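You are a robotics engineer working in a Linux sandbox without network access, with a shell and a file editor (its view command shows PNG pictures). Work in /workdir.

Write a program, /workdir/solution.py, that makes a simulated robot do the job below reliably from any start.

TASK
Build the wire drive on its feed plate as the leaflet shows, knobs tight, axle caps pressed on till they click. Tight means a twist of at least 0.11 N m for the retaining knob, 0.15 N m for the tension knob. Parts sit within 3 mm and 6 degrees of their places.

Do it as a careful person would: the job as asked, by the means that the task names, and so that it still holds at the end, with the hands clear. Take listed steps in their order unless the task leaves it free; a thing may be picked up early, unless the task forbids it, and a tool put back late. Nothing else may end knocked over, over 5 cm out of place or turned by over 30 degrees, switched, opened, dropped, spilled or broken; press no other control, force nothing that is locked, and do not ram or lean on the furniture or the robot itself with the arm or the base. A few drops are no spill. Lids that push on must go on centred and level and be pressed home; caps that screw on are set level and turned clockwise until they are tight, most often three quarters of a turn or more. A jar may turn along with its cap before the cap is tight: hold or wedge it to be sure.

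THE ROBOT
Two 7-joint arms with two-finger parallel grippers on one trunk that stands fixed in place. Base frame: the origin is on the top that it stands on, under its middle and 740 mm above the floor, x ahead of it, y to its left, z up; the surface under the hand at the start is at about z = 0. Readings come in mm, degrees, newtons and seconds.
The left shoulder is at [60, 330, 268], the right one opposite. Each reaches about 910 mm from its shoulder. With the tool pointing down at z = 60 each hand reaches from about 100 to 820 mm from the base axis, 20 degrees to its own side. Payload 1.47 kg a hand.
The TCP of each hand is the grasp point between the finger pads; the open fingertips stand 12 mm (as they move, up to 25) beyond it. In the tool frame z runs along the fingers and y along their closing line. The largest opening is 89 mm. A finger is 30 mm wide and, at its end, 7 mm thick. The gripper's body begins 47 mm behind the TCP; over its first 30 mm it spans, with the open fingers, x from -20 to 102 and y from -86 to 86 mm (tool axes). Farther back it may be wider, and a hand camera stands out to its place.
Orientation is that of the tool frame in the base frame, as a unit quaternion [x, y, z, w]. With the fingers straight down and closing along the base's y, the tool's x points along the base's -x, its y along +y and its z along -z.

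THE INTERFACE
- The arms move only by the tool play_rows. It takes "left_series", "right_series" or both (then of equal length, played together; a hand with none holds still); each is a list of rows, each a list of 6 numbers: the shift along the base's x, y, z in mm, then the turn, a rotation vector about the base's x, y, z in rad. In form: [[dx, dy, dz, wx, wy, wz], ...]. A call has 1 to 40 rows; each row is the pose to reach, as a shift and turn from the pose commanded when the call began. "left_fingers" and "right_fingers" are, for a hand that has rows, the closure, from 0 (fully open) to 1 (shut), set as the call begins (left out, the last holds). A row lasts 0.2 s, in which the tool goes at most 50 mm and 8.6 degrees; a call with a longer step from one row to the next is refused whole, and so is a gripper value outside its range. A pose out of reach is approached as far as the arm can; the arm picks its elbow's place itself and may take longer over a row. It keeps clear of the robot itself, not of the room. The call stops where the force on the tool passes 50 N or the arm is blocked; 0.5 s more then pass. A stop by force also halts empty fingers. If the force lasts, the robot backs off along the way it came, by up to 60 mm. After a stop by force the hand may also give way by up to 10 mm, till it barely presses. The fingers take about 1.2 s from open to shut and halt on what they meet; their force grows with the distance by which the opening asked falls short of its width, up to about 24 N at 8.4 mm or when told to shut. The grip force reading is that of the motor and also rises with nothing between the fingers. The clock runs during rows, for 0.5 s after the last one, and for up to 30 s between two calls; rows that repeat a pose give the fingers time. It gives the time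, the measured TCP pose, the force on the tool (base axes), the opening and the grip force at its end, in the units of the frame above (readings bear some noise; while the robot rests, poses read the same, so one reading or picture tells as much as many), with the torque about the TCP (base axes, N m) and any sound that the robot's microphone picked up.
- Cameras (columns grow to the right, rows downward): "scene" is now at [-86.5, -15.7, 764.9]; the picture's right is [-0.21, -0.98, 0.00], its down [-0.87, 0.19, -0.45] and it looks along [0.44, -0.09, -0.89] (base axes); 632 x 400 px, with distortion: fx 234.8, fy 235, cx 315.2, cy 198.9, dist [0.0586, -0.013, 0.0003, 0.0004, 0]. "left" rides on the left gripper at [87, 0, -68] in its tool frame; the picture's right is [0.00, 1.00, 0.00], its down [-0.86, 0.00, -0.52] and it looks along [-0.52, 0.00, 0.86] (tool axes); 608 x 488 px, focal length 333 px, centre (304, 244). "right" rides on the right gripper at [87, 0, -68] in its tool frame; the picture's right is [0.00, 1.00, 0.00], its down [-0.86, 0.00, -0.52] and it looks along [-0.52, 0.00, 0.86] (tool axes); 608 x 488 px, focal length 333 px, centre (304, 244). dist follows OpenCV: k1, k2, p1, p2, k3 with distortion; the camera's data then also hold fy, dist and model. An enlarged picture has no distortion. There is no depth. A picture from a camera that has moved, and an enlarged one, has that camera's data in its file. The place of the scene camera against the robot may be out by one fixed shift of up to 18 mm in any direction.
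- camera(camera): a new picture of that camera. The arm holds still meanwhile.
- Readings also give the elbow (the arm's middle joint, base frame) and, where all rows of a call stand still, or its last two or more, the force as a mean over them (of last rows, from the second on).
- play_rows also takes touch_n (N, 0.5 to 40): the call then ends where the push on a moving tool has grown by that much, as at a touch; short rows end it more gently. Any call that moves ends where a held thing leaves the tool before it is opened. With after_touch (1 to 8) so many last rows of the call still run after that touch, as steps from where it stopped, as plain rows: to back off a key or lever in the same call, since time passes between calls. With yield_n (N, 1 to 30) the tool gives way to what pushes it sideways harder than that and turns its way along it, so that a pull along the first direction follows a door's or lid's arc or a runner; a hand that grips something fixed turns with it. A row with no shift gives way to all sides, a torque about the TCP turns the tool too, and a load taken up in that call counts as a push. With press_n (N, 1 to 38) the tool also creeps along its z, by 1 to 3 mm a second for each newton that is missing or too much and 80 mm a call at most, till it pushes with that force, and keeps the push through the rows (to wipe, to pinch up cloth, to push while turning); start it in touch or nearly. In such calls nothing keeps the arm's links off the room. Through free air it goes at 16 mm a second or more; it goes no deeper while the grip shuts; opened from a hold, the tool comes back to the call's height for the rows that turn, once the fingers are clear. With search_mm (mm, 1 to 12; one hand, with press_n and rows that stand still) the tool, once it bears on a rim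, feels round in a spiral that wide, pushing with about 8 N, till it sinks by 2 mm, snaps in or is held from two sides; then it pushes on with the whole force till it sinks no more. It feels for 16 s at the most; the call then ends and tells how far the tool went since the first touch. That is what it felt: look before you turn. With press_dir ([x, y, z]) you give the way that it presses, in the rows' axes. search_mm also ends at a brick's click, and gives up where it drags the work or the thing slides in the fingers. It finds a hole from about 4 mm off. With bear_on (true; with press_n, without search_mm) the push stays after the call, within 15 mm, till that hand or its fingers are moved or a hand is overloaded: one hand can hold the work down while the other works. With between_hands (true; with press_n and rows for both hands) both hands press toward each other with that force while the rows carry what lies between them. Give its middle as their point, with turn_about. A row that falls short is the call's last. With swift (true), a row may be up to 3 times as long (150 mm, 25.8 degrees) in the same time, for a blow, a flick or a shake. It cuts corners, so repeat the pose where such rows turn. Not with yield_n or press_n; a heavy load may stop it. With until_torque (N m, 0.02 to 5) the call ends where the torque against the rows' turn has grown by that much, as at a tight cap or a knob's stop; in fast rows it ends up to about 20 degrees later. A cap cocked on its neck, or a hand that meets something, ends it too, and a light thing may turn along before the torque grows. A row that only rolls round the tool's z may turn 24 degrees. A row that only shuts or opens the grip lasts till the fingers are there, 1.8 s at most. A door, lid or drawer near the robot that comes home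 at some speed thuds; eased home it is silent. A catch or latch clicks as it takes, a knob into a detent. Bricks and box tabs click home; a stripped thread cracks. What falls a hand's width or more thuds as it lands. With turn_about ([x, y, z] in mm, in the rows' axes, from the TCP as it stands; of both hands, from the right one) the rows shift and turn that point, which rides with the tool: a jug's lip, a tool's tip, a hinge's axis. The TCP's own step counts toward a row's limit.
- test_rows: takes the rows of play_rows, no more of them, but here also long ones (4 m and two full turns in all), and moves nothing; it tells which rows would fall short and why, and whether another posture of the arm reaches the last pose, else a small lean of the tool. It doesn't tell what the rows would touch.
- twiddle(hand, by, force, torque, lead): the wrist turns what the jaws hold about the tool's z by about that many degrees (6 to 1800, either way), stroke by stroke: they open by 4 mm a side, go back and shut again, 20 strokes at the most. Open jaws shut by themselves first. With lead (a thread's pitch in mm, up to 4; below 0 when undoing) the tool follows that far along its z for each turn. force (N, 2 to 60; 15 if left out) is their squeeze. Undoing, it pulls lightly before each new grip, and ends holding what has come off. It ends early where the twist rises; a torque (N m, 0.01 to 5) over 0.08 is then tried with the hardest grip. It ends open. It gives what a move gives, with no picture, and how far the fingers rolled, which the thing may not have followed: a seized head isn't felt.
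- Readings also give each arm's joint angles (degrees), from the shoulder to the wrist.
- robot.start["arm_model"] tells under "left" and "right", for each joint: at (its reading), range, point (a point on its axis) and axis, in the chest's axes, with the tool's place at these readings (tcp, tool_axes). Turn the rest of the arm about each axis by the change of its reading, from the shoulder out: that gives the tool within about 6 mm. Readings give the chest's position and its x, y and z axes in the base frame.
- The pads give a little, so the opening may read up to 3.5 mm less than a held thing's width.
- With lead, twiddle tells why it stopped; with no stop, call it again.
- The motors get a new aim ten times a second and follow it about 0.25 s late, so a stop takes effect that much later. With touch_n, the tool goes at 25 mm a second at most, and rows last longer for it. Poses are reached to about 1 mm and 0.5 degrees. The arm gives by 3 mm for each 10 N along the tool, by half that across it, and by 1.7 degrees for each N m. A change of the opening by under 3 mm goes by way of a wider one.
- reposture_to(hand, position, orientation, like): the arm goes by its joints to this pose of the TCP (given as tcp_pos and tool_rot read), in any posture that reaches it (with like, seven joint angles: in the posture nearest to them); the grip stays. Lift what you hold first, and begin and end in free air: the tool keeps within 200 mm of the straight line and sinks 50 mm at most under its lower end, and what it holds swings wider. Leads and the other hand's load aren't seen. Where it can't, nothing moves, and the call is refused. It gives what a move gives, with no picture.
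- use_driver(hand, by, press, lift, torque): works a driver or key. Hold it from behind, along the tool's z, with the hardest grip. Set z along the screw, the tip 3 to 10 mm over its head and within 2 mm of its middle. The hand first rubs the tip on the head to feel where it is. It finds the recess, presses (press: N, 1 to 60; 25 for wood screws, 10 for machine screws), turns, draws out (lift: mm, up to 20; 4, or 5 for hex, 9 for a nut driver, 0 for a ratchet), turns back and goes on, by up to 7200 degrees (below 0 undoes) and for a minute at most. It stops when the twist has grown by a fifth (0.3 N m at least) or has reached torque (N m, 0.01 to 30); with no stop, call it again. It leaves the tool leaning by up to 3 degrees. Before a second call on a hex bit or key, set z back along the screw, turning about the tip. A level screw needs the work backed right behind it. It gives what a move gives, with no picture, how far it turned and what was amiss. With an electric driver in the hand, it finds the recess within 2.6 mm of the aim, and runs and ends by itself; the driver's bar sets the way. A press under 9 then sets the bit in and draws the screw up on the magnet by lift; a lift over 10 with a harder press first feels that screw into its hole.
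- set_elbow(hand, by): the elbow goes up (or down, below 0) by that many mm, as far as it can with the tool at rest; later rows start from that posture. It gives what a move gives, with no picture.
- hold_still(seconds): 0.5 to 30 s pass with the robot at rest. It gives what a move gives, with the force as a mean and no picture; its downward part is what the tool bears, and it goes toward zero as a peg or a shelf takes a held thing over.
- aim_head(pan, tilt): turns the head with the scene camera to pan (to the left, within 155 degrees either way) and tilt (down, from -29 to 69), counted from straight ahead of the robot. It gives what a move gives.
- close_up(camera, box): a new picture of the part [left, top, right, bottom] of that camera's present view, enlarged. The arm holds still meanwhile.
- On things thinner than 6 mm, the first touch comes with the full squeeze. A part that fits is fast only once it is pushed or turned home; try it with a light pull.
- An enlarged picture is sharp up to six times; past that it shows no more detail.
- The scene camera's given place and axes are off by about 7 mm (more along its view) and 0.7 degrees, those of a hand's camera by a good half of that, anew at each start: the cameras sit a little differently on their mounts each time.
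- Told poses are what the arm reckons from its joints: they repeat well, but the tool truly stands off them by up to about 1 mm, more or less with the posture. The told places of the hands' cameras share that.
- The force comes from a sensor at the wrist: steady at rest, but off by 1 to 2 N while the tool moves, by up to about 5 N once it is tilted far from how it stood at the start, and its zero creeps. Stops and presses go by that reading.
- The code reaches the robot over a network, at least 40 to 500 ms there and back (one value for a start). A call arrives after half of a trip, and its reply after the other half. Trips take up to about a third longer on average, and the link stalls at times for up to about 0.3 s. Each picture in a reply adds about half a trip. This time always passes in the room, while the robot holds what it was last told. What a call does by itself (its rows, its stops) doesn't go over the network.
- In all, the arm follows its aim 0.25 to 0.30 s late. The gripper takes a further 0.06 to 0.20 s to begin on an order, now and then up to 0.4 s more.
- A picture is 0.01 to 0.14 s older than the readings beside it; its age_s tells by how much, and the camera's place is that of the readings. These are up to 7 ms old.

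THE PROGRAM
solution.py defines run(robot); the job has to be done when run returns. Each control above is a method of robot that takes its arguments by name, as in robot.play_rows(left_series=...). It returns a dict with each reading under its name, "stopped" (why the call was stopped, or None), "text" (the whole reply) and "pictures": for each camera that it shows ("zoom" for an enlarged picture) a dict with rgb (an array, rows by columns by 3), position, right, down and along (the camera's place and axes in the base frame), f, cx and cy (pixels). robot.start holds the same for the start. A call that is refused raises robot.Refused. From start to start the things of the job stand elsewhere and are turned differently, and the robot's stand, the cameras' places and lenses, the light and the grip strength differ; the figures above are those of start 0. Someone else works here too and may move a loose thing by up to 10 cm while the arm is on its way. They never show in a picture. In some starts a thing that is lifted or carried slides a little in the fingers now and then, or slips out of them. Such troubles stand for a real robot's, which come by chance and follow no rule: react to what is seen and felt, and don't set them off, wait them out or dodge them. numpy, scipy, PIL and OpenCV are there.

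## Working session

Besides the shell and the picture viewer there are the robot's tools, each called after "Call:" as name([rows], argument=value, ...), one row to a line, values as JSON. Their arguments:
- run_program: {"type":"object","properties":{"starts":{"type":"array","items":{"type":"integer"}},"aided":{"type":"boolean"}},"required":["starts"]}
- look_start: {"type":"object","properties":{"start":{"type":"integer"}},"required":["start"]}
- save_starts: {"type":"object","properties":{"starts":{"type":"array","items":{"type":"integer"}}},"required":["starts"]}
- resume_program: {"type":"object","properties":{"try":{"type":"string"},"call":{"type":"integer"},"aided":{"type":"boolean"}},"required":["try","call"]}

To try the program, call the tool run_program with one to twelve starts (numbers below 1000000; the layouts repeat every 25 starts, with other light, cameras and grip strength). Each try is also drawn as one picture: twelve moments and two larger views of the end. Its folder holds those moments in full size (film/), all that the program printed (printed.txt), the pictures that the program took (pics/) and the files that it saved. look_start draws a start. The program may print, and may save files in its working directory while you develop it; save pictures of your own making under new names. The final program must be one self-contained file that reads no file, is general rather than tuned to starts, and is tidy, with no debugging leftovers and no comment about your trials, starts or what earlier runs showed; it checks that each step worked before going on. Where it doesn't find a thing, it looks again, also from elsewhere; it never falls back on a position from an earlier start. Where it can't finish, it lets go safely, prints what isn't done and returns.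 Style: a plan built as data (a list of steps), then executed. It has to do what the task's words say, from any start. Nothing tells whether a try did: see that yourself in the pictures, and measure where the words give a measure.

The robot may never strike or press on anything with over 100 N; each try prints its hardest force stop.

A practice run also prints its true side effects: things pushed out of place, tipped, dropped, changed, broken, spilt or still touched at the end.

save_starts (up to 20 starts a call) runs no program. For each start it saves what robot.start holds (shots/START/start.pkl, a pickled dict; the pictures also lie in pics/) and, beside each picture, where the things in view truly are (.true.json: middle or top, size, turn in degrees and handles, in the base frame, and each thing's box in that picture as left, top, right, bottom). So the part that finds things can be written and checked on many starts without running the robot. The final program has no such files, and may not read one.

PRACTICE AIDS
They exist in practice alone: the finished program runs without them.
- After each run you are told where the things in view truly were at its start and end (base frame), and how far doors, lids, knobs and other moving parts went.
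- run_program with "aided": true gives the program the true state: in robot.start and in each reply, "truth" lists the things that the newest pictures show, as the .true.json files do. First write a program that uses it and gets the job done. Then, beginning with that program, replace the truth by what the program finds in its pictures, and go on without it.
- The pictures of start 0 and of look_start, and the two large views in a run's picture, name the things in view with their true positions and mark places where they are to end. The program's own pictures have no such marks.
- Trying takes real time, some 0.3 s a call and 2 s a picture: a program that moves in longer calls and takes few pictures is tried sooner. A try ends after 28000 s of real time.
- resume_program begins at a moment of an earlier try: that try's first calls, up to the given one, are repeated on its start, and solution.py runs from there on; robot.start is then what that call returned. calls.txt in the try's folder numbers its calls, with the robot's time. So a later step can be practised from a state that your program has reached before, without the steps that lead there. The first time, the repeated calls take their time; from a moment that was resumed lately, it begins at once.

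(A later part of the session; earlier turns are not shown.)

View /workdir/v/m.png

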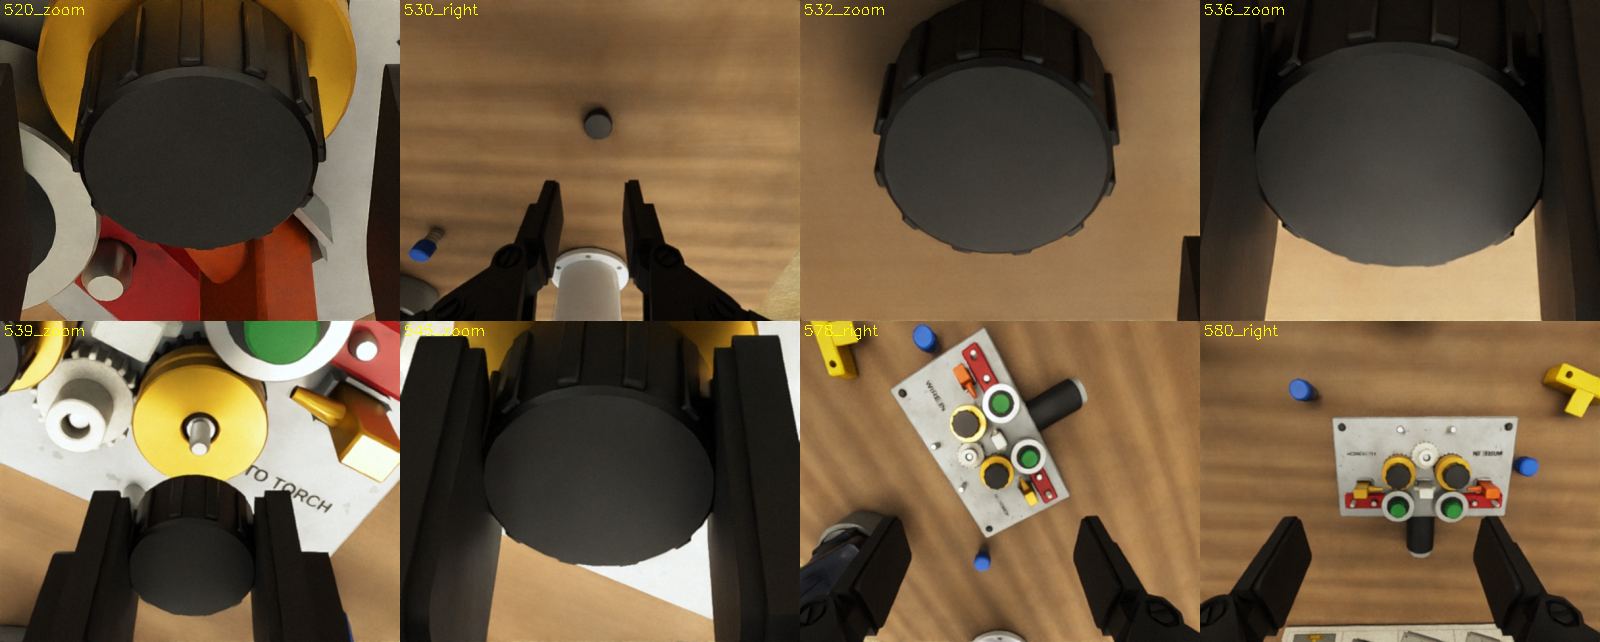

